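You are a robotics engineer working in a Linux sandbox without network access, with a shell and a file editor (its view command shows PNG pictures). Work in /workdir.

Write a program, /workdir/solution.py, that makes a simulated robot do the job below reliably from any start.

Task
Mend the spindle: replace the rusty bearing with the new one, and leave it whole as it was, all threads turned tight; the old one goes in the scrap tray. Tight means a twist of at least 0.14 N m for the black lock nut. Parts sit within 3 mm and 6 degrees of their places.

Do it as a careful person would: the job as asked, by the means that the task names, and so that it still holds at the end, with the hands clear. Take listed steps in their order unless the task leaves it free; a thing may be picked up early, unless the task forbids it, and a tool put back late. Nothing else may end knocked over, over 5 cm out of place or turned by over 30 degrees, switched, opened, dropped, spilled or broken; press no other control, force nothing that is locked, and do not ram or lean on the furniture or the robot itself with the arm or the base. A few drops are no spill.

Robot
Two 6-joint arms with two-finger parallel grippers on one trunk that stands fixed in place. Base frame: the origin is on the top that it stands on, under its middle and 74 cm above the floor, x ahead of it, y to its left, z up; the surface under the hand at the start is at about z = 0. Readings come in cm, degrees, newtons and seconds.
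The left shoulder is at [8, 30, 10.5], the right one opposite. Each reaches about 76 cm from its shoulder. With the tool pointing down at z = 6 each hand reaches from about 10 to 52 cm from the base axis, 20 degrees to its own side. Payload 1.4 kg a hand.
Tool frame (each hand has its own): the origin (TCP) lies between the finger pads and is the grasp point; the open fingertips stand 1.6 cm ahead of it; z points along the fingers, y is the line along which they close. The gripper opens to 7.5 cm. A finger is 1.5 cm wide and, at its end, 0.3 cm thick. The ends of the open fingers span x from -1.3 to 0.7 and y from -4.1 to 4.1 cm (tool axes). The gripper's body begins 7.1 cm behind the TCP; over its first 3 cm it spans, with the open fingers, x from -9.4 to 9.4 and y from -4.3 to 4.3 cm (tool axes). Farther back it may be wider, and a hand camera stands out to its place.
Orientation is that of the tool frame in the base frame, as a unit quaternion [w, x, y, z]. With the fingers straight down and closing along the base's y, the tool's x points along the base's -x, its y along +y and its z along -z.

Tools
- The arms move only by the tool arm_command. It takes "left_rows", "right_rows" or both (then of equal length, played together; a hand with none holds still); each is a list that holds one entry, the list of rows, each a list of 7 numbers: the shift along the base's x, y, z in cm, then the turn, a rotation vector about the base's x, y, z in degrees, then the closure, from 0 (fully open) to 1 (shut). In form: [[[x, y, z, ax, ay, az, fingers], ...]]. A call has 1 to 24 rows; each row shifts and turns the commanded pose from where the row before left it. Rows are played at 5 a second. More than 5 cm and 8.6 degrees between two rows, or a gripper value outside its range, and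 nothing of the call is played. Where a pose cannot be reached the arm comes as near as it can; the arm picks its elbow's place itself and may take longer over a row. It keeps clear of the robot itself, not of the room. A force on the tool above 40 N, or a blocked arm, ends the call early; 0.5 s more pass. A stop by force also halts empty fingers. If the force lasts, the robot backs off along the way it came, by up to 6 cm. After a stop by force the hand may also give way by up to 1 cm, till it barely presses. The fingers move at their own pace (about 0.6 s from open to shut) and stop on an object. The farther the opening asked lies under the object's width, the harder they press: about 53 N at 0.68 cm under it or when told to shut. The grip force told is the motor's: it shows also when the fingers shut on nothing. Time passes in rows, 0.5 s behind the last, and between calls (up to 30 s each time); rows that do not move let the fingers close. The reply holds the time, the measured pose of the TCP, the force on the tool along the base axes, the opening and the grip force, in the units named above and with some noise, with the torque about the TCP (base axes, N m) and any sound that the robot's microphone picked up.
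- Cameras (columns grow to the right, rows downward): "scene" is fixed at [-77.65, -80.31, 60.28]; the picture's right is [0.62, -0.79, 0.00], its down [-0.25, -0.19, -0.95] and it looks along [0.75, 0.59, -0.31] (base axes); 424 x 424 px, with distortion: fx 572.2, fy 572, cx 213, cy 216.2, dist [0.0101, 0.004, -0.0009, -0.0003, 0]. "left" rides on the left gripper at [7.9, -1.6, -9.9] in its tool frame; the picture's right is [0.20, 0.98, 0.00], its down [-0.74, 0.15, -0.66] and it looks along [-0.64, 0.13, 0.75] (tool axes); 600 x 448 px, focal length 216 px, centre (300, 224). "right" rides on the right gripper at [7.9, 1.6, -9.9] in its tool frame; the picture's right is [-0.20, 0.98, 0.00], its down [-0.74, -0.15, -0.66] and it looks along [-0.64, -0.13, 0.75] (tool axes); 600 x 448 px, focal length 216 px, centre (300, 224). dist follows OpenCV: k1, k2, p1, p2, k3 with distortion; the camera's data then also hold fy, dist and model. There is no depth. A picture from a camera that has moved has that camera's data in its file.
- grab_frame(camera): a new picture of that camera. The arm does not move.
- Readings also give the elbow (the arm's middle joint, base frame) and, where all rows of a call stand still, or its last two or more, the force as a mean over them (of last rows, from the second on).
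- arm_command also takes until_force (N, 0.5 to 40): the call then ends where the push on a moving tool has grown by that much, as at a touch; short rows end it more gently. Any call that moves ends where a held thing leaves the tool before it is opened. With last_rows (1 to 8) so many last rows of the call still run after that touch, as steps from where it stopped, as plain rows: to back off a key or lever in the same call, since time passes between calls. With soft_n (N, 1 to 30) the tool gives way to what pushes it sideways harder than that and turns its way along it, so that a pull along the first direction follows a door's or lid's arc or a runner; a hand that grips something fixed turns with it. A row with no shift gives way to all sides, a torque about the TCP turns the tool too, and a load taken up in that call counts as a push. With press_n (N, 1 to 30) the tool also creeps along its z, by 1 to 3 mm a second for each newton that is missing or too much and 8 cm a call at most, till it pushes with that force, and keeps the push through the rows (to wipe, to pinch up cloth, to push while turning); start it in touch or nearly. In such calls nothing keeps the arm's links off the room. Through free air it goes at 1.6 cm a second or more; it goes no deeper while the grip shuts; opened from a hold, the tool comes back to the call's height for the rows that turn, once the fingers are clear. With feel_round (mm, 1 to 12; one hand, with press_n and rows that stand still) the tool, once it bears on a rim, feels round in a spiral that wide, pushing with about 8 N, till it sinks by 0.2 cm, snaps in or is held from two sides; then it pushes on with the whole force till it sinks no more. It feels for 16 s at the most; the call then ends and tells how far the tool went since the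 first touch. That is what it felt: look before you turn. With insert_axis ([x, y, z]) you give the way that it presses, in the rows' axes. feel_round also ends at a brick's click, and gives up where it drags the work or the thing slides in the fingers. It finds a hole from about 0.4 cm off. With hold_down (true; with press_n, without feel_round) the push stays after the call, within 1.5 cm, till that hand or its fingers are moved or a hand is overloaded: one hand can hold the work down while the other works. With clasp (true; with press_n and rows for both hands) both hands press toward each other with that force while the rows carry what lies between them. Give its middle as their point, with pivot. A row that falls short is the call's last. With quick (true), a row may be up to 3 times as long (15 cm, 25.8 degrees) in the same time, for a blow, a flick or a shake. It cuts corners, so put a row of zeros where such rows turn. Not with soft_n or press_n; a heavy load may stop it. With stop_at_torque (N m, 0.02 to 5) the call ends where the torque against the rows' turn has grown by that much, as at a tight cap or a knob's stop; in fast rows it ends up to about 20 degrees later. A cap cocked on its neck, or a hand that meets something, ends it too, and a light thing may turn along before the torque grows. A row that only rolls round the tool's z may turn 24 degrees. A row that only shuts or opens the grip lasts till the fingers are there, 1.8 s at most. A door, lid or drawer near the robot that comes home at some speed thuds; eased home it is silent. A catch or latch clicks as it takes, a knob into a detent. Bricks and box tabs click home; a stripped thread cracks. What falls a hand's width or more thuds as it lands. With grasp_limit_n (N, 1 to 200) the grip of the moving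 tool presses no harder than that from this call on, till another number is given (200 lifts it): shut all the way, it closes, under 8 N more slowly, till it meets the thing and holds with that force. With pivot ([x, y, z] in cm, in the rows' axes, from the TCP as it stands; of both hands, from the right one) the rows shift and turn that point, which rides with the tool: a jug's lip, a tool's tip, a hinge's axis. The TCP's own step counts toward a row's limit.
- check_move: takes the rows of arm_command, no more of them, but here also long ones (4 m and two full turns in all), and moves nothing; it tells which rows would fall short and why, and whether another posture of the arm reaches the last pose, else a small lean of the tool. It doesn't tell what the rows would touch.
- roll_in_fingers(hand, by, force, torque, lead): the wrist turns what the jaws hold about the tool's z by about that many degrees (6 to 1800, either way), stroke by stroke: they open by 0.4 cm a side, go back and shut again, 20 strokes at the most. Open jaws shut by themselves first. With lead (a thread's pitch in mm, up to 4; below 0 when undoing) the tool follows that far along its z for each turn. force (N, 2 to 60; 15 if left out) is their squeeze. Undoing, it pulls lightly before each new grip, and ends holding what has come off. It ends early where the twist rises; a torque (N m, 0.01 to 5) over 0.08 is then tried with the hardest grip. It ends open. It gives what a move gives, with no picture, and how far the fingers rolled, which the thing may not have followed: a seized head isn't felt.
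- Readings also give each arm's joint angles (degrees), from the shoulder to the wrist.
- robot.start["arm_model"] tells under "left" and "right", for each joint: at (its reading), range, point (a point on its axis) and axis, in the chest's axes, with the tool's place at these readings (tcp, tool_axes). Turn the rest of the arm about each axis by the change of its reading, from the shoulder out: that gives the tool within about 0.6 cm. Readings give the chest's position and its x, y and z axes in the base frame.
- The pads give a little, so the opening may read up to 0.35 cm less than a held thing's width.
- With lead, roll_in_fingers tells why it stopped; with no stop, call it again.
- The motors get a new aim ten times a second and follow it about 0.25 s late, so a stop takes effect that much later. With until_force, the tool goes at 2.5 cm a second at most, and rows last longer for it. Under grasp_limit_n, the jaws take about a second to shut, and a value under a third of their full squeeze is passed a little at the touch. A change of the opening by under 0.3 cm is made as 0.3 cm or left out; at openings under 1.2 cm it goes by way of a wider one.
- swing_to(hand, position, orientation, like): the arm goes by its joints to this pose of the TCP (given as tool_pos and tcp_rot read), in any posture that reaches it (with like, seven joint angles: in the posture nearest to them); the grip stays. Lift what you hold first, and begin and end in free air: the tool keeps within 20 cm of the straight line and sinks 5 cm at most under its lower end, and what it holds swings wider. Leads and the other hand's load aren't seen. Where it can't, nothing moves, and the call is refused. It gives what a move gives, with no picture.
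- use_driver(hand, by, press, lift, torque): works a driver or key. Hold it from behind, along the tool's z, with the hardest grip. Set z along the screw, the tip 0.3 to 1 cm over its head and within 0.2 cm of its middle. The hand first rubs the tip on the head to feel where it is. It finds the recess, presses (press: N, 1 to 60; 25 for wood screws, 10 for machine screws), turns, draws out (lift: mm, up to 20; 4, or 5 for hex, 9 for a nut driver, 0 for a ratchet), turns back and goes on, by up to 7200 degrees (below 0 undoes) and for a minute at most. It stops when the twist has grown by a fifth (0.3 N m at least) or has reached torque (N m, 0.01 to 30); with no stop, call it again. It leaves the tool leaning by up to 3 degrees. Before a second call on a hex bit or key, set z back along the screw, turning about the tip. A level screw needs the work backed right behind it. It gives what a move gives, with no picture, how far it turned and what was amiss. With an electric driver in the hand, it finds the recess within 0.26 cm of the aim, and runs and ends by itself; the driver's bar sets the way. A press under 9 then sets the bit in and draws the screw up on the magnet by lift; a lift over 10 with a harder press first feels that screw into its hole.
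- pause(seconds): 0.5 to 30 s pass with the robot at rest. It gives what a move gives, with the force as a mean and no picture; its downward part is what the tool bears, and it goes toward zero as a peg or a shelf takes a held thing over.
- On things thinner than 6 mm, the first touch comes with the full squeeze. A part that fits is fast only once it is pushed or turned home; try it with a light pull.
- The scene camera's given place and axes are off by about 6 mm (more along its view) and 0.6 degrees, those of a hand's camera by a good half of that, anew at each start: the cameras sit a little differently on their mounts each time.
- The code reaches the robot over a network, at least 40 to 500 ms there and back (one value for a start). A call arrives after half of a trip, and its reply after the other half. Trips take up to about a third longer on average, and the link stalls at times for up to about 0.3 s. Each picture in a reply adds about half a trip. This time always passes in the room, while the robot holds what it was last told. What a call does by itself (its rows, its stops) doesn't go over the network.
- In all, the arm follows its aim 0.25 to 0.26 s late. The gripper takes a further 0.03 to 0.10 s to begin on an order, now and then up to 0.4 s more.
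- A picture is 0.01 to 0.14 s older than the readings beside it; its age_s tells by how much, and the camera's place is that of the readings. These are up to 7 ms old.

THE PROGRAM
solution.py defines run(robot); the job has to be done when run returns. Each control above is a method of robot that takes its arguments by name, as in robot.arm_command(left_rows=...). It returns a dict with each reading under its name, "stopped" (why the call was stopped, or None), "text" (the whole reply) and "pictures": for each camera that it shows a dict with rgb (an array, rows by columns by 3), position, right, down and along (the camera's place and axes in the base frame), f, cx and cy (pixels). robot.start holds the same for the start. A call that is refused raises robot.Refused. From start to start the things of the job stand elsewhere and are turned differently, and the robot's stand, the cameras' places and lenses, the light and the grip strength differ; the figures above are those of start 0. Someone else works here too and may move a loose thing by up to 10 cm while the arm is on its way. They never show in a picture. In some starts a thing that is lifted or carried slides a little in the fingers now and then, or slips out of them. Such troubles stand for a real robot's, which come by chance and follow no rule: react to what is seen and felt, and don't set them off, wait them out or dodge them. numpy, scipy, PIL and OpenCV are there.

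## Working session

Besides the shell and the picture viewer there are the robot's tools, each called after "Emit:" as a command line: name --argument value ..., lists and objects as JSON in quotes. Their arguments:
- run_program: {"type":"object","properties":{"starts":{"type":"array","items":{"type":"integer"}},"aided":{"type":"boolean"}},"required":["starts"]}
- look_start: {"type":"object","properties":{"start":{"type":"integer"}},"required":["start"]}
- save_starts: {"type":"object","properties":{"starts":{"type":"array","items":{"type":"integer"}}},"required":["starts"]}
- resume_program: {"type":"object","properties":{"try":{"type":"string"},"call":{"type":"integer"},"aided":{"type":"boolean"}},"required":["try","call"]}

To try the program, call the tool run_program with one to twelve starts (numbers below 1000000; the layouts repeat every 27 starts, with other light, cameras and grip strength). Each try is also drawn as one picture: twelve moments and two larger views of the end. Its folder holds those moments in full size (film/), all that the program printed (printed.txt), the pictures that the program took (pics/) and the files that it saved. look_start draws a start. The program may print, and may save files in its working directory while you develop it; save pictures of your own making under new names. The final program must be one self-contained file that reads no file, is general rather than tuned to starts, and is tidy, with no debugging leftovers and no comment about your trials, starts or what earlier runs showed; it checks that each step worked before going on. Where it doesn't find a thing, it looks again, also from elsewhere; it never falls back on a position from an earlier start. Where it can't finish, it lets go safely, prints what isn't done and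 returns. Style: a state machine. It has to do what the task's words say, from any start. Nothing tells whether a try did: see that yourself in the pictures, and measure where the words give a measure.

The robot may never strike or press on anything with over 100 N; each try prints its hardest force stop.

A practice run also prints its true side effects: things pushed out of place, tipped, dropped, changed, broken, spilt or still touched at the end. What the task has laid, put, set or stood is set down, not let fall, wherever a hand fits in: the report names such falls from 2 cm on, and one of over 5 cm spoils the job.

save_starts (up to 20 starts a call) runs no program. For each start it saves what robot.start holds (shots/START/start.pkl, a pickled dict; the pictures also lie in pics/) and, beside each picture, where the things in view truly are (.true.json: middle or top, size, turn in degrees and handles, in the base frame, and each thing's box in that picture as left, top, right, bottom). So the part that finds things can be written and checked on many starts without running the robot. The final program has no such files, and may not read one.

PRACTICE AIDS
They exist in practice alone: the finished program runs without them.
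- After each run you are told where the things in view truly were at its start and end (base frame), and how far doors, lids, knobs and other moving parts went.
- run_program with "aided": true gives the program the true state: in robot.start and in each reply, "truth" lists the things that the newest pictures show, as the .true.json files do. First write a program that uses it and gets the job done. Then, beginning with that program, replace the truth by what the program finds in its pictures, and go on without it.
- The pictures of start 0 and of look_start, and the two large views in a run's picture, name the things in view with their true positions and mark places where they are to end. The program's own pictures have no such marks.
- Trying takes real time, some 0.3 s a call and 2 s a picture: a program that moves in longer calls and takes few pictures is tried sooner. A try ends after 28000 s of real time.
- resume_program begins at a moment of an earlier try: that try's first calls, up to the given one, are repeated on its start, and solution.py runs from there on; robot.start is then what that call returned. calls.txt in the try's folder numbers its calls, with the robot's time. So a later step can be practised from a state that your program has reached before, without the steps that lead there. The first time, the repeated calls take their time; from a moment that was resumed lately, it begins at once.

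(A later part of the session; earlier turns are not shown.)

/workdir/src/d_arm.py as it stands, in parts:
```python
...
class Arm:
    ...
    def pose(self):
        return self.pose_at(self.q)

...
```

View /workdir/runs/015_start0/film.png

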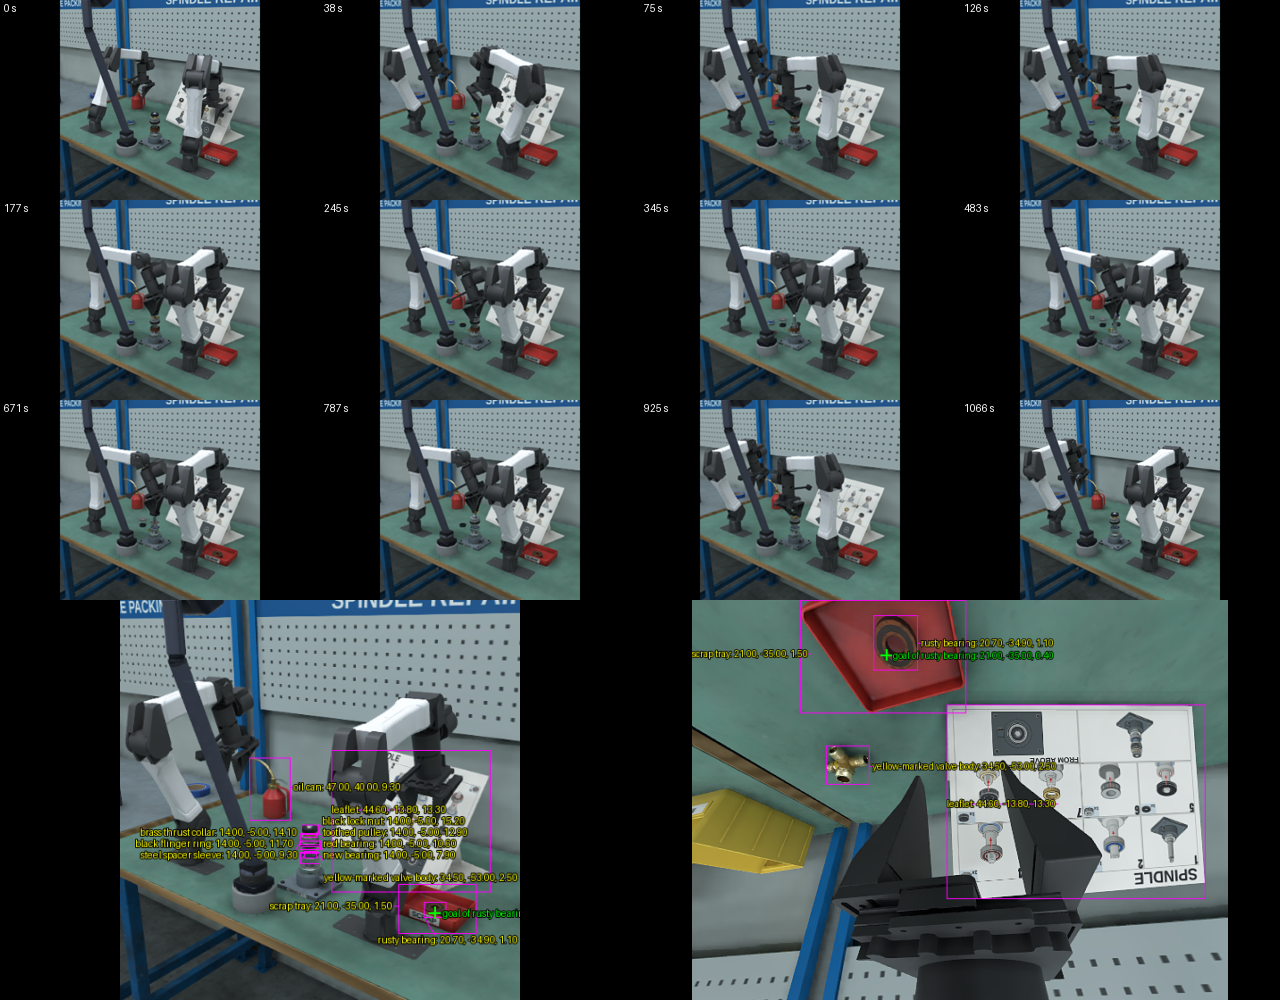

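```bash
cd /workdir; cat > dev/v.sh <<'E'
#!/bin/bash
# compact log view
sed -e 's/\[.rusty.*\] rise/rise/; s/\[.new.*\] rise/rise/; s/stopped in row \([0-9]*\) ([a-z]* hand): the force on the tool changed by as much as was asked.*/F/; s/; the commanded pose[a-z ,]*//; s/  */ /g; s/np.float64//g; s/\[ /[/g; s/ \]/]/g' "$1" | grep -v "STOP [0-9]* F$"
E
chmod +x dev/v.sh; dev/v.sh runs/015_start0/log.txt | sed -n '/^== put_on/,$p' | grep -v "^ spindle\|^ plan\|^ match" | cut -c1-190
```

```text
== put_on call 228 t 452.8 left [] rise 0.00 load new bearing cpu 16
 held 230 True rate 0.77 sup 0.78/175 [-0.01 0. -0.01 -0.5] p [0.08 0.01 1.67] pitch 25.0 load-S [-0.21 0.58 16.67] lag [0.01 -0.21 -0.07] F [-0.4 3.9 -4.6] w 4.49/46 true [13.8 -4.5 16.6] t
 settle 234 4 miss [-0. 0.03 0.02]
 held 235 True rate 0.78 sup 0.74/175 [0.02 0. -0.01 -0.15] p [0.07 0.01 1.69] pitch 24.8 load-S [-0.09 -0. 16.49] lag [0.18 0.23 0.65] F [-0.6 -0.9 -2.6] w 4.48/46 true [13.9 -5.1 16.4] til
 settle 237 2 miss [-0.05 -0.01 -0.03]
 slide 238 False 7 miss [-0.09 -0.02 1.62] load-S [-0.09 -0.02 16.02] lag [0. 0. 0.] F [0.8 -2.4 0.2] w 4.48/46
 feel 0.25 load-S [0.11 -0.11 15.54] lag [0.16 -0.34 0.11] F [-2.3 3.7 -2.9] w 4.48/46
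 slide 240 False 7 miss [0.02 0.08 0.98] load-S [0.02 0.07 14.92] lag [0. 0. 0.] F [-0.4 0.9 -1.1] w 4.48/46
 slide 241 False 9 miss [-0.09 0.09 7.12] load-S [-0.11 0.08 14.02] lag [0. 0. 0.] F [-0.8 0.8 -1.8] w 4.48/46
 feel 0.20 load-S [0.01 0.06 13.34] lag [0.4 -0.44 0.29] F [-2.1 4.3 -4.8] w 4.48/46
 slide 243 True 12 miss [-0.06 0.11 0.37] load-S [-0.05 0.1 7.27] lag [0.28 -0.04 -0.85] F [-0.9 -1.9 6.5] w 4.48/46
 release load-S [-0.05 0.1 7.27] lag [0.28 -0.04 -0.85] F [-0.9 -1.9 6.5] w 4.48/46 lag6 0.2 Tz -0.03
 shaft 247 new bearing [0. 0. 7.15] rate 0.80 true [14. -5. 7.2] tilt 0
== pick call 247 t 492.8 left rise 0.00 load None cpu 17
 settle 254 2 miss [0.08 0.09 -0.38]
 slide 255 True 12 miss [0.3 -0.04 -0.15] tcp [30.8 26.52 1.6] lag [-0.45 0. -0.23] F [-1.1 0.9 3.4] w 4.78/0
 settle 259 4 miss [-0.07 -0.06 -0.12]
 grip spacer sleeve dw -0.17 [-0.06 0. 1.26] pitch 25.2
 held 262 True rate 0.65 sup 0.68/71 [0.02 -0.02 0.04 -1.01] p [-0.09 -0.02 1.23] pitch 24.2 load [31.17 26.36 2.5] lag [-0.05 -0.05 0.8] F [0.4 0. -3.] w 2.83/50 true [30.7 26.5 2.6] tilt 0
== put_on call 262 t 514.6 left rise 0.00 load spacer sleeve cpu 18
 held 264 True rate 0.71 sup 0.76/70 [-0.07 0.01 0.02 0.41] p [-0.03 -0.01 1.19] pitch 24.6 load-S [0.31 0.49 17.1] lag [-0.04 -0.21 -0.08] F [0.6 -1.1 1.] w 2.83/50 true [14.4 -4.6 17.] til
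 settle 269 5 miss [0.07 -0. 0.09]
 held 270 True rate 0.73 sup 0.76/70 [-0. 0. 0. 0.09] p [-0.03 -0.01 1.19] pitch 24.7 load-S [0.03 -0.04 16.65] lag [-0.15 0.09 0.09] F [-0.3 2.5 -2.7] w 2.83/50 true [14.1 -5.1 16.5] tilt 1
 settle 275 5 miss [0.01 -0.05 -0.28]
 slide 276 False 7 miss [0.02 -0.09 1.29] load-S [0.02 -0.09 15.66] lag [0. 0. 0.] F [0.7 -0.4 -0.3] w 2.83/50
 feel 0.25 load-S [0.04 0.02 15.05] lag [0.23 -0.45 0.22] F [-0.6 1.8 -1.9] w 2.83/50
 slide 278 False 7 miss [-0.04 0.04 1.11] load-S [-0.02 0.03 14.57] lag [0. 0. 0.] F [-0.7 1.3 -1.6] w 2.83/50
 slide 279 False 9 miss [-0.05 0.12 5.87] load-S [-0.04 0.11 14.18] lag [0. 0. 0.] F [-1.9 0.1 -0.6] w 2.83/50
 feel 0.20 load-S [-0.05 0.05 13.57] lag [0.2 -0.48 0.21] F [-1.9 4.8 -3.1] w 2.83/50
 slide 281 True 12 miss [-0.22 0.07 0.43] load-S [-0.24 0.07 8.74] lag [0.18 -0.08 -0.93] F [1.9 -0.8 7.2] w 2.83/51
 slide 282 True 15 miss [-0.06 0.08 0.4] load-S [-0.07 0.08 8.71] lag [0.43 -0.04 -1.34] F [-1.4 -0.5 7.2] w 2.83/50
 release load-S [-0.07 0.08 8.71] lag [0.43 -0.04 -1.34] F [-1.4 -0.5 7.2] w 2.83/50 lag6 0.2 Tz 0.0
 shaft 286 spacer sleeve [0. 0. 8.55] rate 0.73 true [14. -5. 8.6] tilt 0
== pick call 286 t 560.5 left rise 0.00 load None cpu 19
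 settle 297 3 miss [0.01 0.07 -0.11]
 slide 298 False 12 miss [-0.06 0.06 -0.05] tcp [15.14 11.17 1.89] lag [0. 0. 0.] F [0.6 3.7 -0.6] w 6.02/0
 settle 298 0 miss [-0.06 0.06 -0.05]
 grip red bearing dw -0.14 [-0.07 0. 1.28] pitch 24.4
 held 301 True rate 0.85 sup 0.80/164 [0.03 0.01 -0.02 -0.68] p [-0.09 0.01 1.32] pitch 23.7 load [15.56 11.22 2.84] lag [0.16 -0.39 0.63] F [1.6 0. -2.7] w 4.04/48 true [15.1 11.5 2.7] tilt
== put_on call 301 t 579.9 left rise 0.00 load red bearing cpu 19
 held 303 True rate 0.78 sup 0.80/164 [-0.02 0. 0.01 -0.07] p [-0.07 0.02 1.3] pitch 23.7 load-S [0.17 0.59 17.15] lag [-0.15 -0.55 0.03] F [-0.4 2.5 -0.9] w 4.04/49 true [14.2 -4.5 17.] til
 settle 308 5 miss [0.06 -0.04 -0.1]
 held 309 True rate 0.78 sup 0.81/164 [0.01 0. -0. -0.19] p [-0.08 0.02 1.31] pitch 23.5 load-S [0.07 -0.04 16.42] lag [-0.13 -0.09 0.34] F [1. -6.3 3.3] w 4.04/48 true [14.1 -5.1 16.3] tilt
 settle 314 5 miss [-0.07 0.09 0.03]
 slide 315 False 7 miss [-0.01 0.06 1.45] load-S [-0.02 0.07 15.85] lag [0. 0. 0.] F [-0.3 0.2 -1.6] w 4.04/48
 feel 0.25 load-S [0.06 -0.18 15.69] lag [0.32 -0.23 -0.24] F [-1.5 4.3 -2.8] w 4.04/48
 slide 317 False 7 miss [-0.07 0.04 0.33] load-S [-0.08 0.04 14.42] lag [0. 0. 0.] F [-0.9 1.8 -2.3] w 4.04/48
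 slide 318 False 9 miss [-0.09 0.07 4.42] load-S [-0.08 0.06 14.12] lag [0. 0. 0.] F [-0.1 0.5 -1.4] w 4.04/48
 feel 0.20 load-S [-0.03 0.01 13.54] lag [0.16 -0.44 0.17] F [-1.8 5.2 -3.9] w 4.04/48
 slide 320 True 12 miss [-0.1 0.03 0.4] load-S [-0.12 0.01 10.1] lag [0.06 -0.05 -0.33] F [1.4 -2.5 3.8] w 4.04/48
 release load-S [-0.12 0.01 10.1] lag [0.06 -0.05 -0.33] F [1.4 -2.5 3.8] w 4.04/48 lag6 0.6 Tz -0.06
 shaft 324 red bearing [0. 0. 10.] rate 0.80 true [14. -5. 10.] tilt 0
== pick call 324 t 622.8 left rise 0.00 load None cpu 21
 settle 332 3 miss [0.06 -0.11 -0.03]
 slide 333 True 12 miss [0.19 -0.18 0.04] tcp [32.3 8.77 1.62] lag [-0.24 0.34 -0.47] F [-0.7 0.2 2.3] w 6.84/0
 settle 337 4 miss [0.13 -0.16 0.04]
 grip flinger ring dw -0.28 [0.25 0. 1.34] pitch 25.5
 held 340 True rate 0.80 sup 0.80/99 [0.02 0. 0.01 -0.34] p [0.23 0. 1.34] pitch 25.2 load [32.65 8.46 2.52] lag [0.02 0.01 0.85] F [0.6 -0.4 -2.1] w 4.72/53 true [32.3 8.8 2.65] tilt 0
== put_on call 340 t 645.3 left rise 0.00 load flinger ring cpu 21
 held 342 True rate 0.74 sup 0.75/99 [0.03 0.01 -0.02 -0.08] p [0.22 0.01 1.38] pitch 25.1 load-S [0.09 0.25 17.2] lag [0.02 -0.27 -0.03] F [-1.2 3.9 -2.2] w 4.72/53 true [14.1 -4.8 17.05] t
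 settle 347 5 miss [-0.08 0.32 -0.24]
 held 348 True rate 0.75 sup 0.76/99 [0.02 -0. -0.01 -0.07] p [0.21 0.01 1.39] pitch 25.0 load-S [-0.06 0.31 16.28] lag [-0.22 0.4 0.23] F [0.1 -3.8 1.2] w 4.72/52 true [14. -4.7 16.15] tilt
 settle 352 4 miss [-0.02 -0.03 -0.08]
 slide 353 False 7 miss [0.02 -0.08 1.41] load-S [0.02 -0.08 15.81] lag [0. 0. 0.] F [-0.1 2.4 -2.1] w 4.72/53
 feel 0.25 load-S [0.15 -0.21 15.71] lag [0.13 -0.23 -0.28] F [-0.7 1.8 -1.1] w 4.72/52
 slide 355 False 7 miss [0.01 -0.02 1.3] load-S [0.02 -0.04 15.41] lag [0. 0. 0.] F [-1.3 2.2 -0.4] w 4.72/53
 feel 0.33 load-S [-0.09 -0.11 14.92] lag [0.3 -0.31 0.1] F [-1.1 2.8 -2.4] w 4.72/53
 slide 357 False 7 miss [-0.06 -0.12 1.15] load-S [-0.05 -0.12 14.47] lag [0. 0. 0.] F [-0.9 0.9 -1.7] w 4.72/53
 slide 358 False 9 miss [-0.01 -0.12 3.54] load-S [0. -0.13 14.44] lag [0. 0. 0.] F [0.4 -2.6 1.6] w 4.72/53
 feel 0.20 load-S [0.03 -0.02 13.73] lag [0.1 -0.43 0.31] F [-1.8 4.5 -3.4] w 4.72/52
 slide 360 True 12 miss [-0.06 0.02 0.4] load-S [-0.07 -0. 11.31] lag [0.01 -0.04 -0.33] F [1.1 -2.4 4.5] w 4.72/53
 release load-S [-0.07 -0. 11.31] lag [0.01 -0.04 -0.33] F [1.1 -2.4 4.5] w 4.72/53 lag6 1.0 Tz -0.05
 shaft 364 flinger ring [0. 0. 11.2] rate 0.75 true [14. -5. 11.25] tilt 0
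== pick call 364 t 693.0 left rise 0.00 load None cpu 22
 settle 371 2 miss [0.03 -0.1 -0.19]
 slide 372 True 12 miss [0.33 -0.12 0.02] tcp [32.36 19.17 1.92] lag [-0.49 0.12 -0.42] F [-0.1 1.3 2.1] w 6.42/0
 settle 376 4 miss [-0.07 -0.08 -0.05]
 grip toothed pulley dw -0.22 [-0.13 0. 1.28] pitch 25.1
 held 379 True rate 0.80 sup 0.80/97 [0.12 -0. -0.05 -0.71] p [-0.21 -0. 1.38] pitch 24.4 load [32.66 18.89 2.49] lag [-0.04 -0.08 0.67] F [0.9 -0.4 -3.1] w 4.38/46 true [32.2 19.1 2.7] tilt
== put_on call 379 t 714.3 left rise 0.00 load toothed pulley cpu 23
 held 381 True rate 0.80 sup 0.79/96 [0.11 0.01 -0.05 -0.56] p [-0.3 0. 1.47] pitch 23.9 load-S [-0.09 0.23 17.] lag [-0.16 -0.22 -0.08] F [-1.1 2.3 -2.2] w 4.38/46 true [13.9 -4.6 17.] tilt
 settle 386 5 miss [0.01 -0.01 -0.01]
 held 387 True rate 0.80 sup 0.77/96 [0.01 -0.01 -0.01 0.16] p [-0.3 -0. 1.48] pitch 24.0 load-S [0.08 0.01 16.5] lag [-0.26 0.42 0.5] F [0.2 -0.5 -1.7] w 4.38/46 true [14.1 -4.9 16.5] tilt 
 settle 392 5 miss [0.19 -0.16 0.12]
 slide 393 False 7 miss [0.14 -0.09 1.47] load-S [0.14 -0.1 15.88] lag [0. 0. 0.] F [-2.2 2.4 -3.3] w 4.38/46
 feel 0.25 load-S [0.18 -0.34 15.69] lag [0.04 -0.13 -0.19] F [-0.5 -0.5 0.] w 4.38/45
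 slide 395 False 7 miss [-0.02 -0.2 0.92] load-S [-0.02 -0.23 15.02] lag [0. 0. 0.] F [1.6 -3.7 1.2] w 4.38/45
 feel 0.33 load-S [0.14 -0.26 14.85] lag [0.26 -0.16 -0.21] F [-1.6 2.1 -1.7] w 4.38/46
 slide 397 False 7 miss [0.05 -0.26 1.57] load-S [0.06 -0.3 14.84] lag [0. 0. 0.] F [-0.3 -0.5 -0.2] w 4.38/45
 slide 398 False 9 miss [-0.03 -0.08 0.41] load-S [-0.03 -0.09 12.21] lag [0. 0. 0.] F [0.4 0.1 -0.1] w 4.38/45
 release load-S [-0.03 -0.09 12.21] lag [0. 0. 0.] F [0.4 0.1 -0.1] w 4.38/45 lag6 0.0 Tz -0.06
 shaft 402 toothed pulley [0. 0.08 12.15] rate 0.79 true [14. -5. 12.1] tilt 0
== pick call 402 t 755.8 left rise 0.00 load None cpu 23
 settle 408 1 miss [-0.06 -0.03 0.02]
 slide 409 True 12 miss [0.03 -0.04 0.04] tcp [24.37 6.33 1.78] lag [-0.07 0.14 -0.45] F [0.2 0. 1.3] w 4.98/0
 settle 409 0 miss [0.03 -0.04 0.04]
 grip thrust collar dw -0.21 [0.13 0. 1.37] pitch 25.0
 held 412 True rate 0.85 sup 0.80/71 [0.09 -0. -0.05 -0.63] p [0.07 -0. 1.45] pitch 24.4 load [24.61 6.06 2.73] lag [0.16 -0.22 0.65] F [0.4 -0.1 -3.2] w 2.99/48 true [24.3 6.4 2.7] tilt 1
== put_on call 412 t 770.4 left rise 0.00 load thrust collar cpu 24
 held 414 True rate 0.66 sup 0.69/72 [-0.02 -0.02 0. 0.03] p [0.09 -0.03 1.44] pitch 24.4 load-S [-0.28 0.37 17.28] lag [0.12 -0.36 -0.12] F [-0.3 1.7 -0.8] w 2.99/48 true [13.8 -4.7 17.2] t
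 settle 419 5 miss [0.03 -0.03 0.03]
 held 420 True rate 0.67 sup 0.73/74 [-0.03 -0.01 0.01 0.2] p [0.11 -0.03 1.41] pitch 24.7 load-S [0. -0.02 16.56] lag [0.02 0.03 0.06] F [0.5 -3.7 2.8] w 2.99/48 true [14.1 -5.2 16.4] tilt 
 settle 424 4 miss [-0.05 -0.04 0.07]
 slide 425 False 7 miss [-0.16 0.13 0.55] load-S [-0.17 0.15 14.95] lag [0. 0. 0.] F [0.8 0.7 -0.5] w 2.99/48
 slide 426 False 9 miss [-0.02 -0.02 1.34] load-S [-0.03 -0.01 14.74] lag [0. 0. 0.] F [1.4 -1. -0.3] w 2.99/48
 feel 0.20 load-S [0.07 0.09 14.48] lag [0.22 -0.52 -0.13] F [-0.3 4.7 -2.4] w 2.99/48
 slide 428 True 12 miss [-0.09 0.13 0.42] load-S [-0.09 0.1 13.82] lag [0.14 -0.24 -1.24] F [-0.9 1.6 3.7] w 2.99/48
 slide 429 True 15 miss [-0.11 0.13 0.44] load-S [-0.11 0.1 13.84] lag [0.2 -0.14 -0.84] F [-1.1 3.6 -0.3] w 2.99/48
 slide 430 True 18 miss [0.03 0.17 0.41] load-S [0.03 0.14 13.81] lag [0.38 -0.17 -0.69] F [-3.2 4.4 -0.5] w 2.99/48
 release load-S [0.03 0.14 13.81] lag [0.38 -0.17 -0.69] F [-3.2 4.4 -0.5] w 2.99/48 lag6 -0.5 Tz 0.03
 shaft 434 thrust collar [0. 0.08 13.7] rate 0.69 true [14. -5. 13.7] tilt 0
== pick call 434 t 805.8 left rise 0.00 load None cpu 25
 settle 442 3 miss [0.2 -0.07 -0.07]
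 slide 443 True 12 miss [0.35 -0.35 0.] tcp [26.61 13.77 1.64] lag [-0.44 0.47 -0.38] F [0.3 1. 8.2] w 5.58/0
 settle 447 4 miss [0.31 -0.22 0.03]
 grip lock nut dw -0.10 [0.39 -0. 1.15] pitch 25.8
 held 450 True rate 0.70 sup 0.76/88 [0.2 0.02 -0.08 1.19] p [0.24 0.02 1.3] pitch 27.0 load [26.95 13.57 2.37] lag [-0.03 0.04 1.05] F [0.5 -0.5 -3.8] w 3.66/51 true [26.3 13.9 2.6] tilt 0
== put_on call 450 t 828.2 left rise 0.00 load lock nut cpu 25
 held 452 True rate 0.66 sup 0.76/90 [0.08 0.02 -0.04 -0.35] p [0.19 0.04 1.38] pitch 26.6 load-S [0.27 0.39 16.34] lag [-0.16 -0.36 0.62] F [-1. 3.9 -2.9] w 3.64/51 true [14.2 -4.4 16.4] ti
 settle 457 5 miss [-0.03 -0.08 -0.35]
 held 458 True rate 0.65 sup 0.74/90 [0.03 0.01 -0.02 -0.23] p [0.17 0.05 1.41] pitch 26.4 load-S [-0.01 -0.1 16.13] lag [-0.09 0.28 1.33] F [0.8 0.2 -3.4] w 3.64/51 true [13.9 -4.9 16.3] ti
 settle 463 5 miss [0.09 -0.4 0.06]
 slide 464 False 7 miss [0.14 -0.49 0.97] load-S [0.15 -0.52 16.18] lag [0. 0. 0.] F [1. -2.3 -0.3] w 3.64/51
 feel 0.25 load-S [0.02 -0.06 15.75] lag [0.01 0.04 -0.06] F [-1.7 3.8 -4.6] w 3.64/51
 slide 466 False 7 miss [0.06 -0.13 0.49] load-S [0.08 -0.15 15.69] lag [0. 0. 0.] F [-0.6 2.2 -2.2] w 3.64/51
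 slide 467 True 9 miss [0.11 -0.19 0.18] load-S [0.11 -0.18 15.37] lag [-0.07 0.08 -0.66] F [-0.8 1.7 0.9] w 3.65/50
 release load-S [0.11 -0.18 15.37] lag [-0.07 0.08 -0.66] F [-0.8 1.7 0.9] w 3.65/50 lag6 0.1 Tz 0.01
 shaft 471 lock nut [0. 0. 15.45] rate 0.62 true [14. -5. 15.5] tilt 0
== screw call 471 t 861.4 left rise 0.90 load None cpu 26
 settle 474 0 miss [0.2 -0.14 0.44]
 slide 475 True 15 miss [0.24 0.47 0.31] tcp-S [0.24 0.47 16.88] lag [-0.18 -0.33 -0.15] F [-0.3 -4.1 -2.5] w 5.62/0
 shaft 476 lock nut [0. 0. 15.5] rate 0.71 true [14. -5. 15.5] tilt 0
 settle 479 2 miss [0.24 0.26 0.09]
 stroke 220 True rise 0.81 tcp-S [-0.19 -0.08 16.41] lag [0.13 -0.41 -0.34] F [0.4 2.4 3.9] w 3.61/27 Tz 0.1
 settle 483 2 miss [0.25 0.33 0.08]
 stroke 219 True rise 0.72 tcp-S [-0.27 0.01 16.32] lag [0.44 -0.08 -0.31] F [0.3 1. 3.] w 3.60/26 Tz 0.06
 settle 487 2 miss [0.2 0.33 0.09]
 stroke 219 True rise 0.63 tcp-S [-0.2 -0.04 16.25] lag [0.37 -0.03 -0.32] F [0.8 1.7 1.8] w 3.60/29 Tz 0.05
 release tcp-S [-0.2 -0.04 16.25] lag [0.37 -0.03 -0.32] F [0.8 1.7 1.8] w 3.60/29 lag6 1.0 Tz 0.05
 shaft 491 lock nut [0. -0.08 15.15] rate 0.68 true [14. -5. 15.2] tilt 0
 settle 494 2 miss [0.48 0.18 -0.31]
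 stroke 220 True rise 0.46 tcp-S [-0.32 0.21 15.8] lag [0.25 -0.71 0.26] F [0. 3.1 -0.6] w 3.70/31 Tz 0.06
 settle 498 2 miss [0.5 0.21 -0.25]
 stroke 221 True rise 0.37 tcp-S [-0.33 0.13 15.75] lag [0.27 -0.63 0.24] F [0.8 3.4 -0.6] w 3.60/28 Tz 0.1
 settle 502 2 miss [0.55 0.11 -0.23]
 stroke 221 True rise 0.27 tcp-S [-0.48 0.24 15.73] lag [0.42 -0.74 0.18] F [0.5 4.6 1.3] w 3.61/25 Tz 0.06
 release tcp-S [-0.48 0.24 15.73] lag [0.42 -0.74 0.18] F [0.5 4.6 1.3] w 3.61/25 lag6 0.3 Tz 0.06
 shaft 506 lock nut [0. -0.08 14.9] rate 0.70 true [14. -5. 15.] tilt 0
 settle 509 2 miss [0.8 -0.33 -0.31]
 stroke 222 True rise 0.21 tcp-S [-0.56 0.4 15.69] lag [0.5 -0.91 0.17] F [-0.4 4.2 -0.3] w 3.60/26 Tz 0.07
 settle 513 2 miss [0.93 -0.24 -0.29]
 stroke 222 True rise 0.11 tcp-S [-0.69 0.46 15.66] lag [0.63 -0.96 0.12] F [-1.7 4. 0.] w 3.64/30 Tz 0.08
 settle 517 2 miss [0.82 -0.27 -0.24]
 stroke 222 True rise 0.02 tcp-S [-0.54 0.29 15.67] lag [0.48 -0.78 0.05] F [-1.5 4.1 0.4] w 3.60/28 Tz 0.09
 release tcp-S [-0.54 0.29 15.67] lag [0.48 -0.78 0.05] F [-1.5 4.1 0.4] w 3.60/28 lag6 -0.1 Tz 0.09
 shaft 522 lock nut [0. 0. 14.7] rate 0.62 true [14. -5. 14.8] tilt 0
 settle 525 2 miss [1.39 -0.76 -0.27]
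 stroke 224 True rise 0.01 tcp-S [-1.04 0.7 15.74] lag [0.96 -1.24 -0.01] F [-5.6 4.8 -1.2] w 3.59/26 Tz 0.03
 release tcp-S [-1.04 0.7 15.74] lag [0.96 -1.24 -0.01] F [-5.6 4.8 -1.2] w 3.59/26 lag6 -0.1 Tz 0.03
 shaft 530 lock nut [0. 0. 14.65] rate 0.62 true [14. -5. 14.7] tilt 0
 STOP 531 None ['right hand out of reach, approached as far as the arm can: row 11 (row 11: joint 4 at its end (1 is at the shoulder); short by 0.3 cm and 4.0 degrees)']
 settle 533 2 miss [-0.27 -0.36 -0.13]
 stroke 220 True rise 0.00 tcp-S [0.03 -0.34 15.65] lag [-0.12 -0.21 0.02] F [4.8 4.7 2.9] w 3.72/33 Tz 0.13
 release tcp-S [0.03 -0.34 15.65] lag [-0.12 -0.21 0.02] F [4.8 4.7 2.9] w 3.72/33 lag6 -1.1 Tz 0.13
 shaft 538 lock nut [0. 0. 14.55] rate 0.69 true [14. -5. 14.6] tilt 0
 settle 541 2 miss [-0.29 -0.77 -0.01]
 STOP 542 stopped in row 20 (right hand): the torque grew by the amount asked[]
 stroke 142 False rise 0.00 tcp-S [0.11 0.11 15.69] lag [0. 0. 0.] F [-0.4 -1. -0.2] w 3.59/25 Tz -0.2
 release tcp-S [0.11 0.11 15.69] lag [0. 0. 0.] F [-0.4 -1. -0.2] w 3.59/25 lag6 0.0 Tz -0.2
 shaft 545 lock nut [0. 0. 14.6] rate 0.73 true [14. -5. 14.6] tilt 0
== tighten call 545 t 1048.9 right rise 0.00 load None cpu 27
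 settle 546 0 miss [0.01 -0.06 -0.05]
 release tcp-S [0.07 -0.21 15.72] lag [-0.07 0.21 0.08] F [-0.1 -1.6 0.6] w 3.66/52 lag6 3.0 Tz 0.32
 shaft 552 lock nut [-0.08 0. 14.55] rate 0.73 true [14. -5. 14.6] tilt 0
== finish call 554 t 1062.5 right rise 0.00 load None cpu 28
!!! The spindle is mended and the rusty bearing is in the scrap tray.
END call 555 t 1066.3 pics 111 cpu 28
```

```bash
cd /workdir; cat runs/015_start*/log.txt | grep STOP | sed 's/STOP [0-9]*//; s/row [0-9]*/row/g' | sort | uniq -c; dev/v.sh runs/015_start12/log.txt | grep "^==\|plan\|feel\|stroke\|release\|tray\|match" | cut -c1-170
```

```text
      1        None ['right hand out of reach, approached as far as the arm can: row (row: joint 4 at its end (1 is at the shoulder); short by 0.3 cm and 4.0 degrees)']
     42        stopped in row (left hand): the force on the tool changed by as much as was asked; the commanded pose now lies on the row's line, as far along as the tool got []
      1        stopped in row (left hand): the held thing left the tool; the commanded pose is now the measured one ['heard: thud']
      1        stopped in row (left hand): the held thing left the tool; the commanded pose is now the measured one []
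      1        stopped in row (left hand): the torque grew by the amount asked; the commanded pose is now the measured one []
      1        stopped in row (right hand): the torque grew by the amount asked; the commanded pose is now the measured one []
== retract call 0 t 0.0 left rise 0.00 load None cpu 1
== find_spindle call 2 t 4.9 left rise 0.00 load None cpu 1
== calibrate call 4 t 8.0 left rise 0.00 load None cpu 1
== calibrate call 18 t 28.1 left rise 0.00 load None cpu 4
 tray [18.57 -24.53 -0.06] 88 sup 0.81/67 [21.0, -25.0, 1.5]
== find_part call 33 t 55.6 right rise 0.00 load None cpu 7
 match 49 new bearing [13.72 23.72 -0.15] from [13.36 23.34 0.] rate 0.98 sup 0.89/168 true [13.7 23.9 0.] tilt 0
== unscrew call 49 t 87.1 left rise 0.00 load None cpu 12
 stroke 220 True rise 0.04 tcp-S [-0.26 0.11 15.62] lag [0.29 -0.12 0.18] F [1.4 -2.1 0.8] w 3.67/49 Tz -0.14
 stroke 220 True rise 0.13 tcp-S [-0.3 0.09 15.76] lag [0.11 -0.2 0.19] F [0.8 -1.9 0.7] w 3.63/32 Tz -0.09
 stroke 220 True rise 0.22 tcp-S [-0.33 0.07 15.8] lag [0.14 -0.19 0.21] F [2.5 -4.5 3.8] w 3.67/36 Tz -0.07
 stroke 220 True rise 0.39 tcp-S [-0.14 -0.01 15.93] lag [0.18 0. 0.17] F [1.4 -3.1 3.] w 3.71/33 Tz -0.06
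 stroke 220 True rise 0.48 tcp-S [-0.21 -0.03 16.01] lag [0.02 -0.08 0.23] F [1.9 -0.9 2.7] w 3.63/33 Tz -0.08
 stroke 220 True rise 0.57 tcp-S [-0.11 0.02 16.07] lag [0.13 -0.03 0.19] F [2.4 -6.1 4.3] w 3.63/32 Tz -0.07
 stroke 220 True rise 0.69 tcp-S [-0.18 -0.06 16.08] lag [0.2 0.06 0.27] F [0.7 -2.8 2.1] w 3.71/33 Tz -0.04
 stroke 220 True rise 0.78 tcp-S [-0.21 -0.06 16.1] lag [0.02 -0.05 0.39] F [1.2 -2.5 1.2] w 3.67/33 Tz 0.0
 stroke 219 True rise 0.87 tcp-S [-0.24 -0.01 16.51] lag [0.05 -0.11 0.07] F [1.8 -2.1 3.6] w 3.63/28 Tz -0.08
 stroke 221 True rise 0.90 tcp-S [-0.17 -0.1 16.23] lag [-0.02 -0.01 0.4] F [1.7 -2.8 1.] w 3.67/32 Tz -0.05
 stroke 220 True rise 0.90 tcp-S [-0.1 0.01 16.24] lag [0.13 -0.02 0.37] F [1.4 -3.7 1.5] w 3.67/32 Tz -0.05
 stroke 220 True rise 0.90 tcp-S [-0.13 -0.01 16.22] lag [0.16 0.01 0.39] F [1.3 -2.1 1.8] w 3.59/28 Tz -0.06
== take_off call 86 t 200.8 left rise 1.05 load None cpu 13
== park call 97 t 213.1 left rise 0.00 load lock nut cpu 14
 plan (array([25., 14., 0.]), (0.0)) call 98
 release load [24.83 14.11 -0.06] lag [0. 0. 0.] F [-1.1 1.7 -0.1] w 3.63/53 lag6 0.0 Tz 0.02
 match 108 lock nut [24.62 14.38 -0.08] from [24.83 14.11 -0.06] rate 0.77 sup 0.70/96 true [24.9 15.1 0.] tilt 0
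== take_off call 108 t 229.9 left rise 0.00 load None cpu 14
== park call 120 t 246.6 left rise 0.00 load thrust collar cpu 15
 plan (array([28.5, 21.5, 0.]), (0.0)) call 121
 release load [28.7 21.24 -0.16] lag [-0.52 0.37 -0.9] F [0. 0.9 8.5] w 3.08/52 lag6 0.5 Tz 0.0
 match 129 thrust collar [28.59 21.36 -0.05] from [28.7 21.24 -0.16] rate 0.87 sup 0.82/88 true [28.9 22.1 0.] tilt 0
== take_off call 129 t 262.8 left rise 0.00 load None cpu 16
== park call 143 t 282.9 left rise 0.00 load toothed pulley cpu 16
 plan (array([27.5, 7. , 0.]), (0.0)) call 144
 release load [27.66 6.76 -0.05] lag [0. 0. 0.] F [-0.5 0.6 0.5] w 4.49/56 lag6 0.0 Tz 0.02
 match 154 toothed pulley [27.44 7. 0.08] from [27.66 6.76 -0.05] rate 0.93 sup 0.85/112 true [28.1 7.8 0.] tilt 0
== take_off call 154 t 300.7 left rise 0.00 load None cpu 17
== park call 162 t 315.2 left rise 0.00 load flinger ring cpu 18
 plan (array([29., 37., 0.]), (0.0)) call 163
 release load [28.86 36.9 0.11] lag [0. 0. 0.] F [0.4 -1.1 -0.1] w 4.88/56 lag6 0.0 Tz 0.01
 match 171 flinger ring [28.76 36.98 -0.13] from [28.86 36.9 0.11] rate 0.81 sup 0.82/115 true [28.9 37.4 0.05] tilt 0
== take_off call 171 t 331.5 left rise 0.00 load None cpu 19
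== park call 182 t 351.0 left rise 0.00 load red bearing cpu 19
 plan (array([26.5, 44.5, 0.]), (0.0)) call 183
 release load [26.37 44.32 0.21] lag [0. 0. 0.] F [0.4 -0.4 0.4] w 4.10/56 lag6 0.0 Tz -0.01
 match 193 red bearing [26.26 44.39 -0.03] from [26.37 44.32 0.21] rate 0.82 sup 0.68/178 true [26.3 44.8 0.] tilt 0
== take_off call 193 t 369.9 left rise 0.00 load None cpu 20
== park call 202 t 389.1 left rise 0.00 load spacer sleeve cpu 21
 plan (array([34. , 44.5, 0.]), (0.0)) call 203
 release load [34.08 44.61 -0.13] lag [-0.19 -0.21 -0.85] F [-1. -2.5 7.3] w 2.89/55 lag6 -0.9 Tz 0.13
 match 212 spacer sleeve [34.02 44.64 -0.14] from [34.08 44.61 -0.13] rate 0.74 sup 0.81/90 true [33.9 45.2 0.] tilt 0
== take_off call 212 t 407.2 left rise 0.00 load None cpu 21
== scrap call 226 t 433.3 right [] rise 0.00 load rusty bearing cpu 22
 plan (array([0. , 0. , 0.4]), (-20.0)) call 228
 tray [19.5 -26.24 0.3] -1 sup 0.90/107 [21.0, -25.0, 1.5]
 plan (array([0. , 0. , 0.4]), (-20.0)) call 232
 tray [19.49 -26.33 0.27] -1 sup 0.84/94 [21.0, -25.0, 1.5]
 tray [19.39 -26.21 0.21] -1 sup 0.85/101 [21.0, -25.0, 1.5]
 release load [19.34 -26.35 0.41] lag [0.14 0.09 -0.62] F [-2.8 0.7 6.7] w 4.56/55 lag6 0.2 Tz -0.05
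 match 242 rusty bearing [19.47 -26.28 0.39] from [19.34 -26.35 0.41] rate 0.86 sup 0.76/191 true [21.1 -25.1 0.4] tilt 0
== pick call 242 t 453.8 right [] rise 0.00 load None cpu 24
 plan (-12, (35.0)) call 274
 match 276 new bearing [13.17 24.03 -0.21] from [13.72 23.72 -0.15] rate 0.96 sup 0.88/186 true [13.7 23.9 0.] tilt 0
 match 278 new bearing [13.17 23.89 -0.14] from [13.17 24.03 -0.21] rate 0.88 sup 0.86/187 true [13.7 23.9 0.] tilt 0
== park call 284 t 477.4 left [] rise 0.00 load new bearing cpu 25
 plan (array([20.5, 50.5, 0.]), (0.0)) call 285
 release load [20.64 50.7 0.22] lag [0. 0. 0.] F [-0.6 0.1 0.5] w 4.56/55 lag6 0.0 Tz 0.0
 match 293 new bearing [20.51 50.74 0.07] from [20.64 50.7 0.22] rate 0.88 sup 0.85/187 true [20.6 51.3 0.] tilt 0
== pick call 293 t 494.6 left [] rise 0.00 load None cpu 26
 plan (25, (0.0)) call 294
 match 296 new bearing [20.53 50.96 0.03] from [20.51 50.74 0.07] rate 0.81 sup 0.74/190 true [20.6 51.3 0.] tilt 0
 match 298 new bearing [20.56 50.9 0.05] from [20.53 50.96 0.03] rate 0.80 sup 0.73/190 true [20.6 51.3 0.] tilt 0
== put_on call 305 t 508.2 left [] rise 0.00 load new bearing cpu 27
 release load-S [-0.18 -0.04 7.39] lag [0.22 0.07 -1.37] F [-0.8 2.6 7.8] w 4.52/55 lag6 -0.5 Tz -0.03
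== pick call 323 t 538.3 left rise 0.00 load None cpu 28
 plan (25, (0.0)) call 324
 match 327 spacer sleeve [33.94 44.6 -0.14] from [34.02 44.64 -0.14] rate 0.78 sup 0.90/89 true [33.9 45.2 0.] tilt 0
 match 329 spacer sleeve [34. 44.61 -0.17] from [33.94 44.6 -0.14] rate 0.70 sup 0.67/90 true [33.9 45.2 0.] tilt 0
== put_on call 337 t 557.8 left rise 0.00 load spacer sleeve cpu 29
 feel 0.25 load-S [0.06 -0.16 15.47] lag [0.29 -0.22 0.1] F [-1.6 2.8 -2.2] w 2.89/52
 release load-S [-0.14 -0.12 8.71] lag [0.12 0.09 -0.6] F [-1.1 4.4 2.1] w 2.89/52 lag6 0.5 Tz -0.04
== pick call 360 t 595.9 left rise 0.00 load None cpu 30
 plan (25, (0.0)) call 361
 match 363 red bearing [26.2 44.39 -0.1] from [26.26 44.39 -0.03] rate 0.83 sup 0.71/177 true [26.3 44.8 0.] tilt 0
 match 365 red bearing [26.3 44.34 -0.12] from [26.2 44.39 -0.1] rate 0.81 sup 0.70/177 true [26.3 44.8 0.] tilt 0
== put_on call 372 t 613.3 left rise 0.00 load red bearing cpu 31
 release load-S [-0.02 -0.01 10.18] lag [0.32 0.01 -1.39] F [-1.1 -0.1 8.1] w 4.10/56 lag6 0.0 Tz -0.08
== pick call 392 t 644.0 left rise 0.00 load None cpu 31
 plan (25, (0.0)) call 393
 match 395 flinger ring [28.75 36.98 -0.21] from [28.76 36.98 -0.13] rate 0.80 sup 0.81/115 true [28.9 37.4 0.05] tilt 0
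 match 397 flinger ring [28.79 36.97 -0.21] from [28.75 36.98 -0.21] rate 0.79 sup 0.76/116 true [28.9 37.4 0.05] tilt 0
== put_on call 408 t 665.1 left rise 0.00 load flinger ring cpu 32
 release load-S [-0.01 -0.08 11.3] lag [0.26 0.1 -0.42] F [-0.9 -1.5 4.6] w 4.88/55 lag6 0.4 Tz -0.03
== pick call 427 t 692.5 left rise 0.00 load None cpu 33
 plan (25, (0.0)) call 428
 match 430 toothed pulley [27.5 7.2 0.05] from [27.44 7. 0.08] rate 0.94 sup 0.82/112 true [28.1 7.8 0.] tilt 0
 match 432 toothed pulley [27.45 7.15 0.04] from [27.5 7.2 0.05] rate 0.92 sup 0.73/112 true [28.1 7.8 0.] tilt 0
== put_on call 441 t 709.8 left rise 0.00 load toothed pulley cpu 33
 feel 0.25 load-S [-0.08 -0.19 15.71] lag [0.16 -0.29 -0.01] F [-1.9 2.3 -3.4] w 4.49/56
 feel 0.33 load-S [0.05 -0.13 15.] lag [0.21 -0.32 -0.02] F [-1.6 2.4 -2.7] w 4.49/56
 release load-S [-0.08 -0.2 12.22] lag [0.09 0.16 -0.42] F [0.9 -0.4 4.5] w 4.49/56 lag6 -0.0 Tz -0.05
== pick call 459 t 742.8 left rise 0.00 load None cpu 34
 plan (25, (0.0)) call 460
 match 462 thrust collar [28.54 21.59 -0.15] from [28.59 21.36 -0.05] rate 0.88 sup 0.84/88 true [28.9 22.1 0.] tilt 0
 match 464 thrust collar [28.54 21.49 -0.14] from [28.54 21.59 -0.15] rate 0.88 sup 0.82/88 true [28.9 22.1 0.] tilt 0
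== put_on call 470 t 757.2 left rise 0.00 load thrust collar cpu 34
 feel 0.25 load-S [0.14 -0.08 15.42] lag [0.13 -0.33 -0.15] F [0. 1.4 0.3] w 3.08/56
 feel 0.33 load-S [0.09 0.02 14.79] lag [0.24 -0.42 -0.1] F [-1.9 1.4 -2.5] w 3.08/56
 release load-S [0.05 -0.03 13.81] lag [0.28 -0.04 -1.06] F [-1. 1.1 4.3] w 3.08/56 lag6 -0.6 Tz 0.0
== pick call 493 t 796.2 left rise 0.00 load None cpu 35
 plan (25, (0.0)) call 494
 match 496 lock nut [24.44 14.58 -0.19] from [24.62 14.38 -0.08] rate 0.77 sup 0.77/96 true [24.9 15.1 0.] tilt 0
 match 498 lock nut [24.47 14.5 -0.19] from [24.44 14.58 -0.19] rate 0.73 sup 0.69/96 true [24.9 15.1 0.] tilt 0
== put_on call 507 t 813.5 left rise 0.00 load lock nut cpu 36
 release load-S [0.14 -0.22 15.42] lag [0.05 0.18 -0.09] F [0.4 -3.3 3.1] w 3.67/55 lag6 0.5 Tz -0.02
== screw call 521 t 831.6 left rise 0.90 load None cpu 37
 stroke 220 True rise 0.81 tcp-S [0.09 0.16 16.51] lag [-0.13 -0.18 -0.39] F [0.2 -1.3 5.6] w 3.63/27 Tz 0.07
 stroke 220 True rise 0.72 tcp-S [-0.07 0.18 16.38] lag [0.04 -0.2 -0.34] F [0.3 -2.2 5.1] w 3.67/37 Tz 0.08
 stroke 219 True rise 0.63 tcp-S [-0.12 0.18 16.25] lag [0.09 -0.21 -0.28] F [-1. -1.9 5.5] w 3.67/32 Tz 0.0
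 release tcp-S [-0.12 0.18 16.25] lag [0.09 -0.21 -0.28] F [-1. -1.9 5.5] w 3.67/32 lag6 -0.2 Tz 0.0
 stroke 220 True rise 0.51 tcp-S [-0.06 0.08 16.05] lag [0.02 -0.1 0.12] F [-0.6 -3.8 5.] w 3.63/28 Tz 0.11
 stroke 220 True rise 0.42 tcp-S [-0.07 0.11 16.07] lag [0.05 -0.13 0.02] F [-3.5 -1.2 4.2] w 3.67/37 Tz 0.09
 stroke 220 True rise 0.33 tcp-S [-0.12 0.13 15.91] lag [0.05 -0.16 0.09] F [0.2 -2.7 4.2] w 3.67/33 Tz 0.09
 release tcp-S [-0.12 0.13 15.91] lag [0.05 -0.16 0.09] F [0.2 -2.7 4.2] w 3.67/33 lag6 0.0 Tz 0.09
 stroke 220 True rise 0.26 tcp-S [-0.01 0.07 16.02] lag [0. -0.08 -0.05] F [-1.7 -3. 6.3] w 3.63/28 Tz 0.11
 stroke 220 True rise 0.17 tcp-S [0.04 0.11 15.86] lag [0.22 -0.09 0.1] F [-1.3 -3.9 4.4] w 3.67/32 Tz 0.09
 stroke 220 True rise 0.07 tcp-S [-0.07 0.13 15.7] lag [0.31 -0.12 0.17] F [-1.3 -3. 4.7] w 3.67/32 Tz 0.07
 release tcp-S [-0.07 0.13 15.7] lag [0.31 -0.12 0.17] F [-1.3 -3. 4.7] w 3.67/32 lag6 -0.1 Tz 0.07
 stroke 174 False rise 0.00 tcp-S [-0.23 -0.01 15.79] lag [0. 0. 0.] F [-0.3 1.5 0.4] w 3.59/27 Tz -0.1
 release tcp-S [-0.23 -0.01 15.79] lag [0. 0. 0.] F [-0.3 1.5 0.4] w 3.59/27 lag6 0.0 Tz -0.1
== tighten call 565 t 953.4 left rise 0.05 load None cpu 38
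 release tcp-S [-0.12 0.12 15.91] lag [0.12 -0.11 -0.07] F [-0.8 2.9 -0.2] w 3.67/55 lag6 -3.7 Tz 0.43
== finish call 577 t 969.1 left rise 0.00 load None cpu 38
!!! The spindle is mended and the rusty bearing is in the scrap tray.
```

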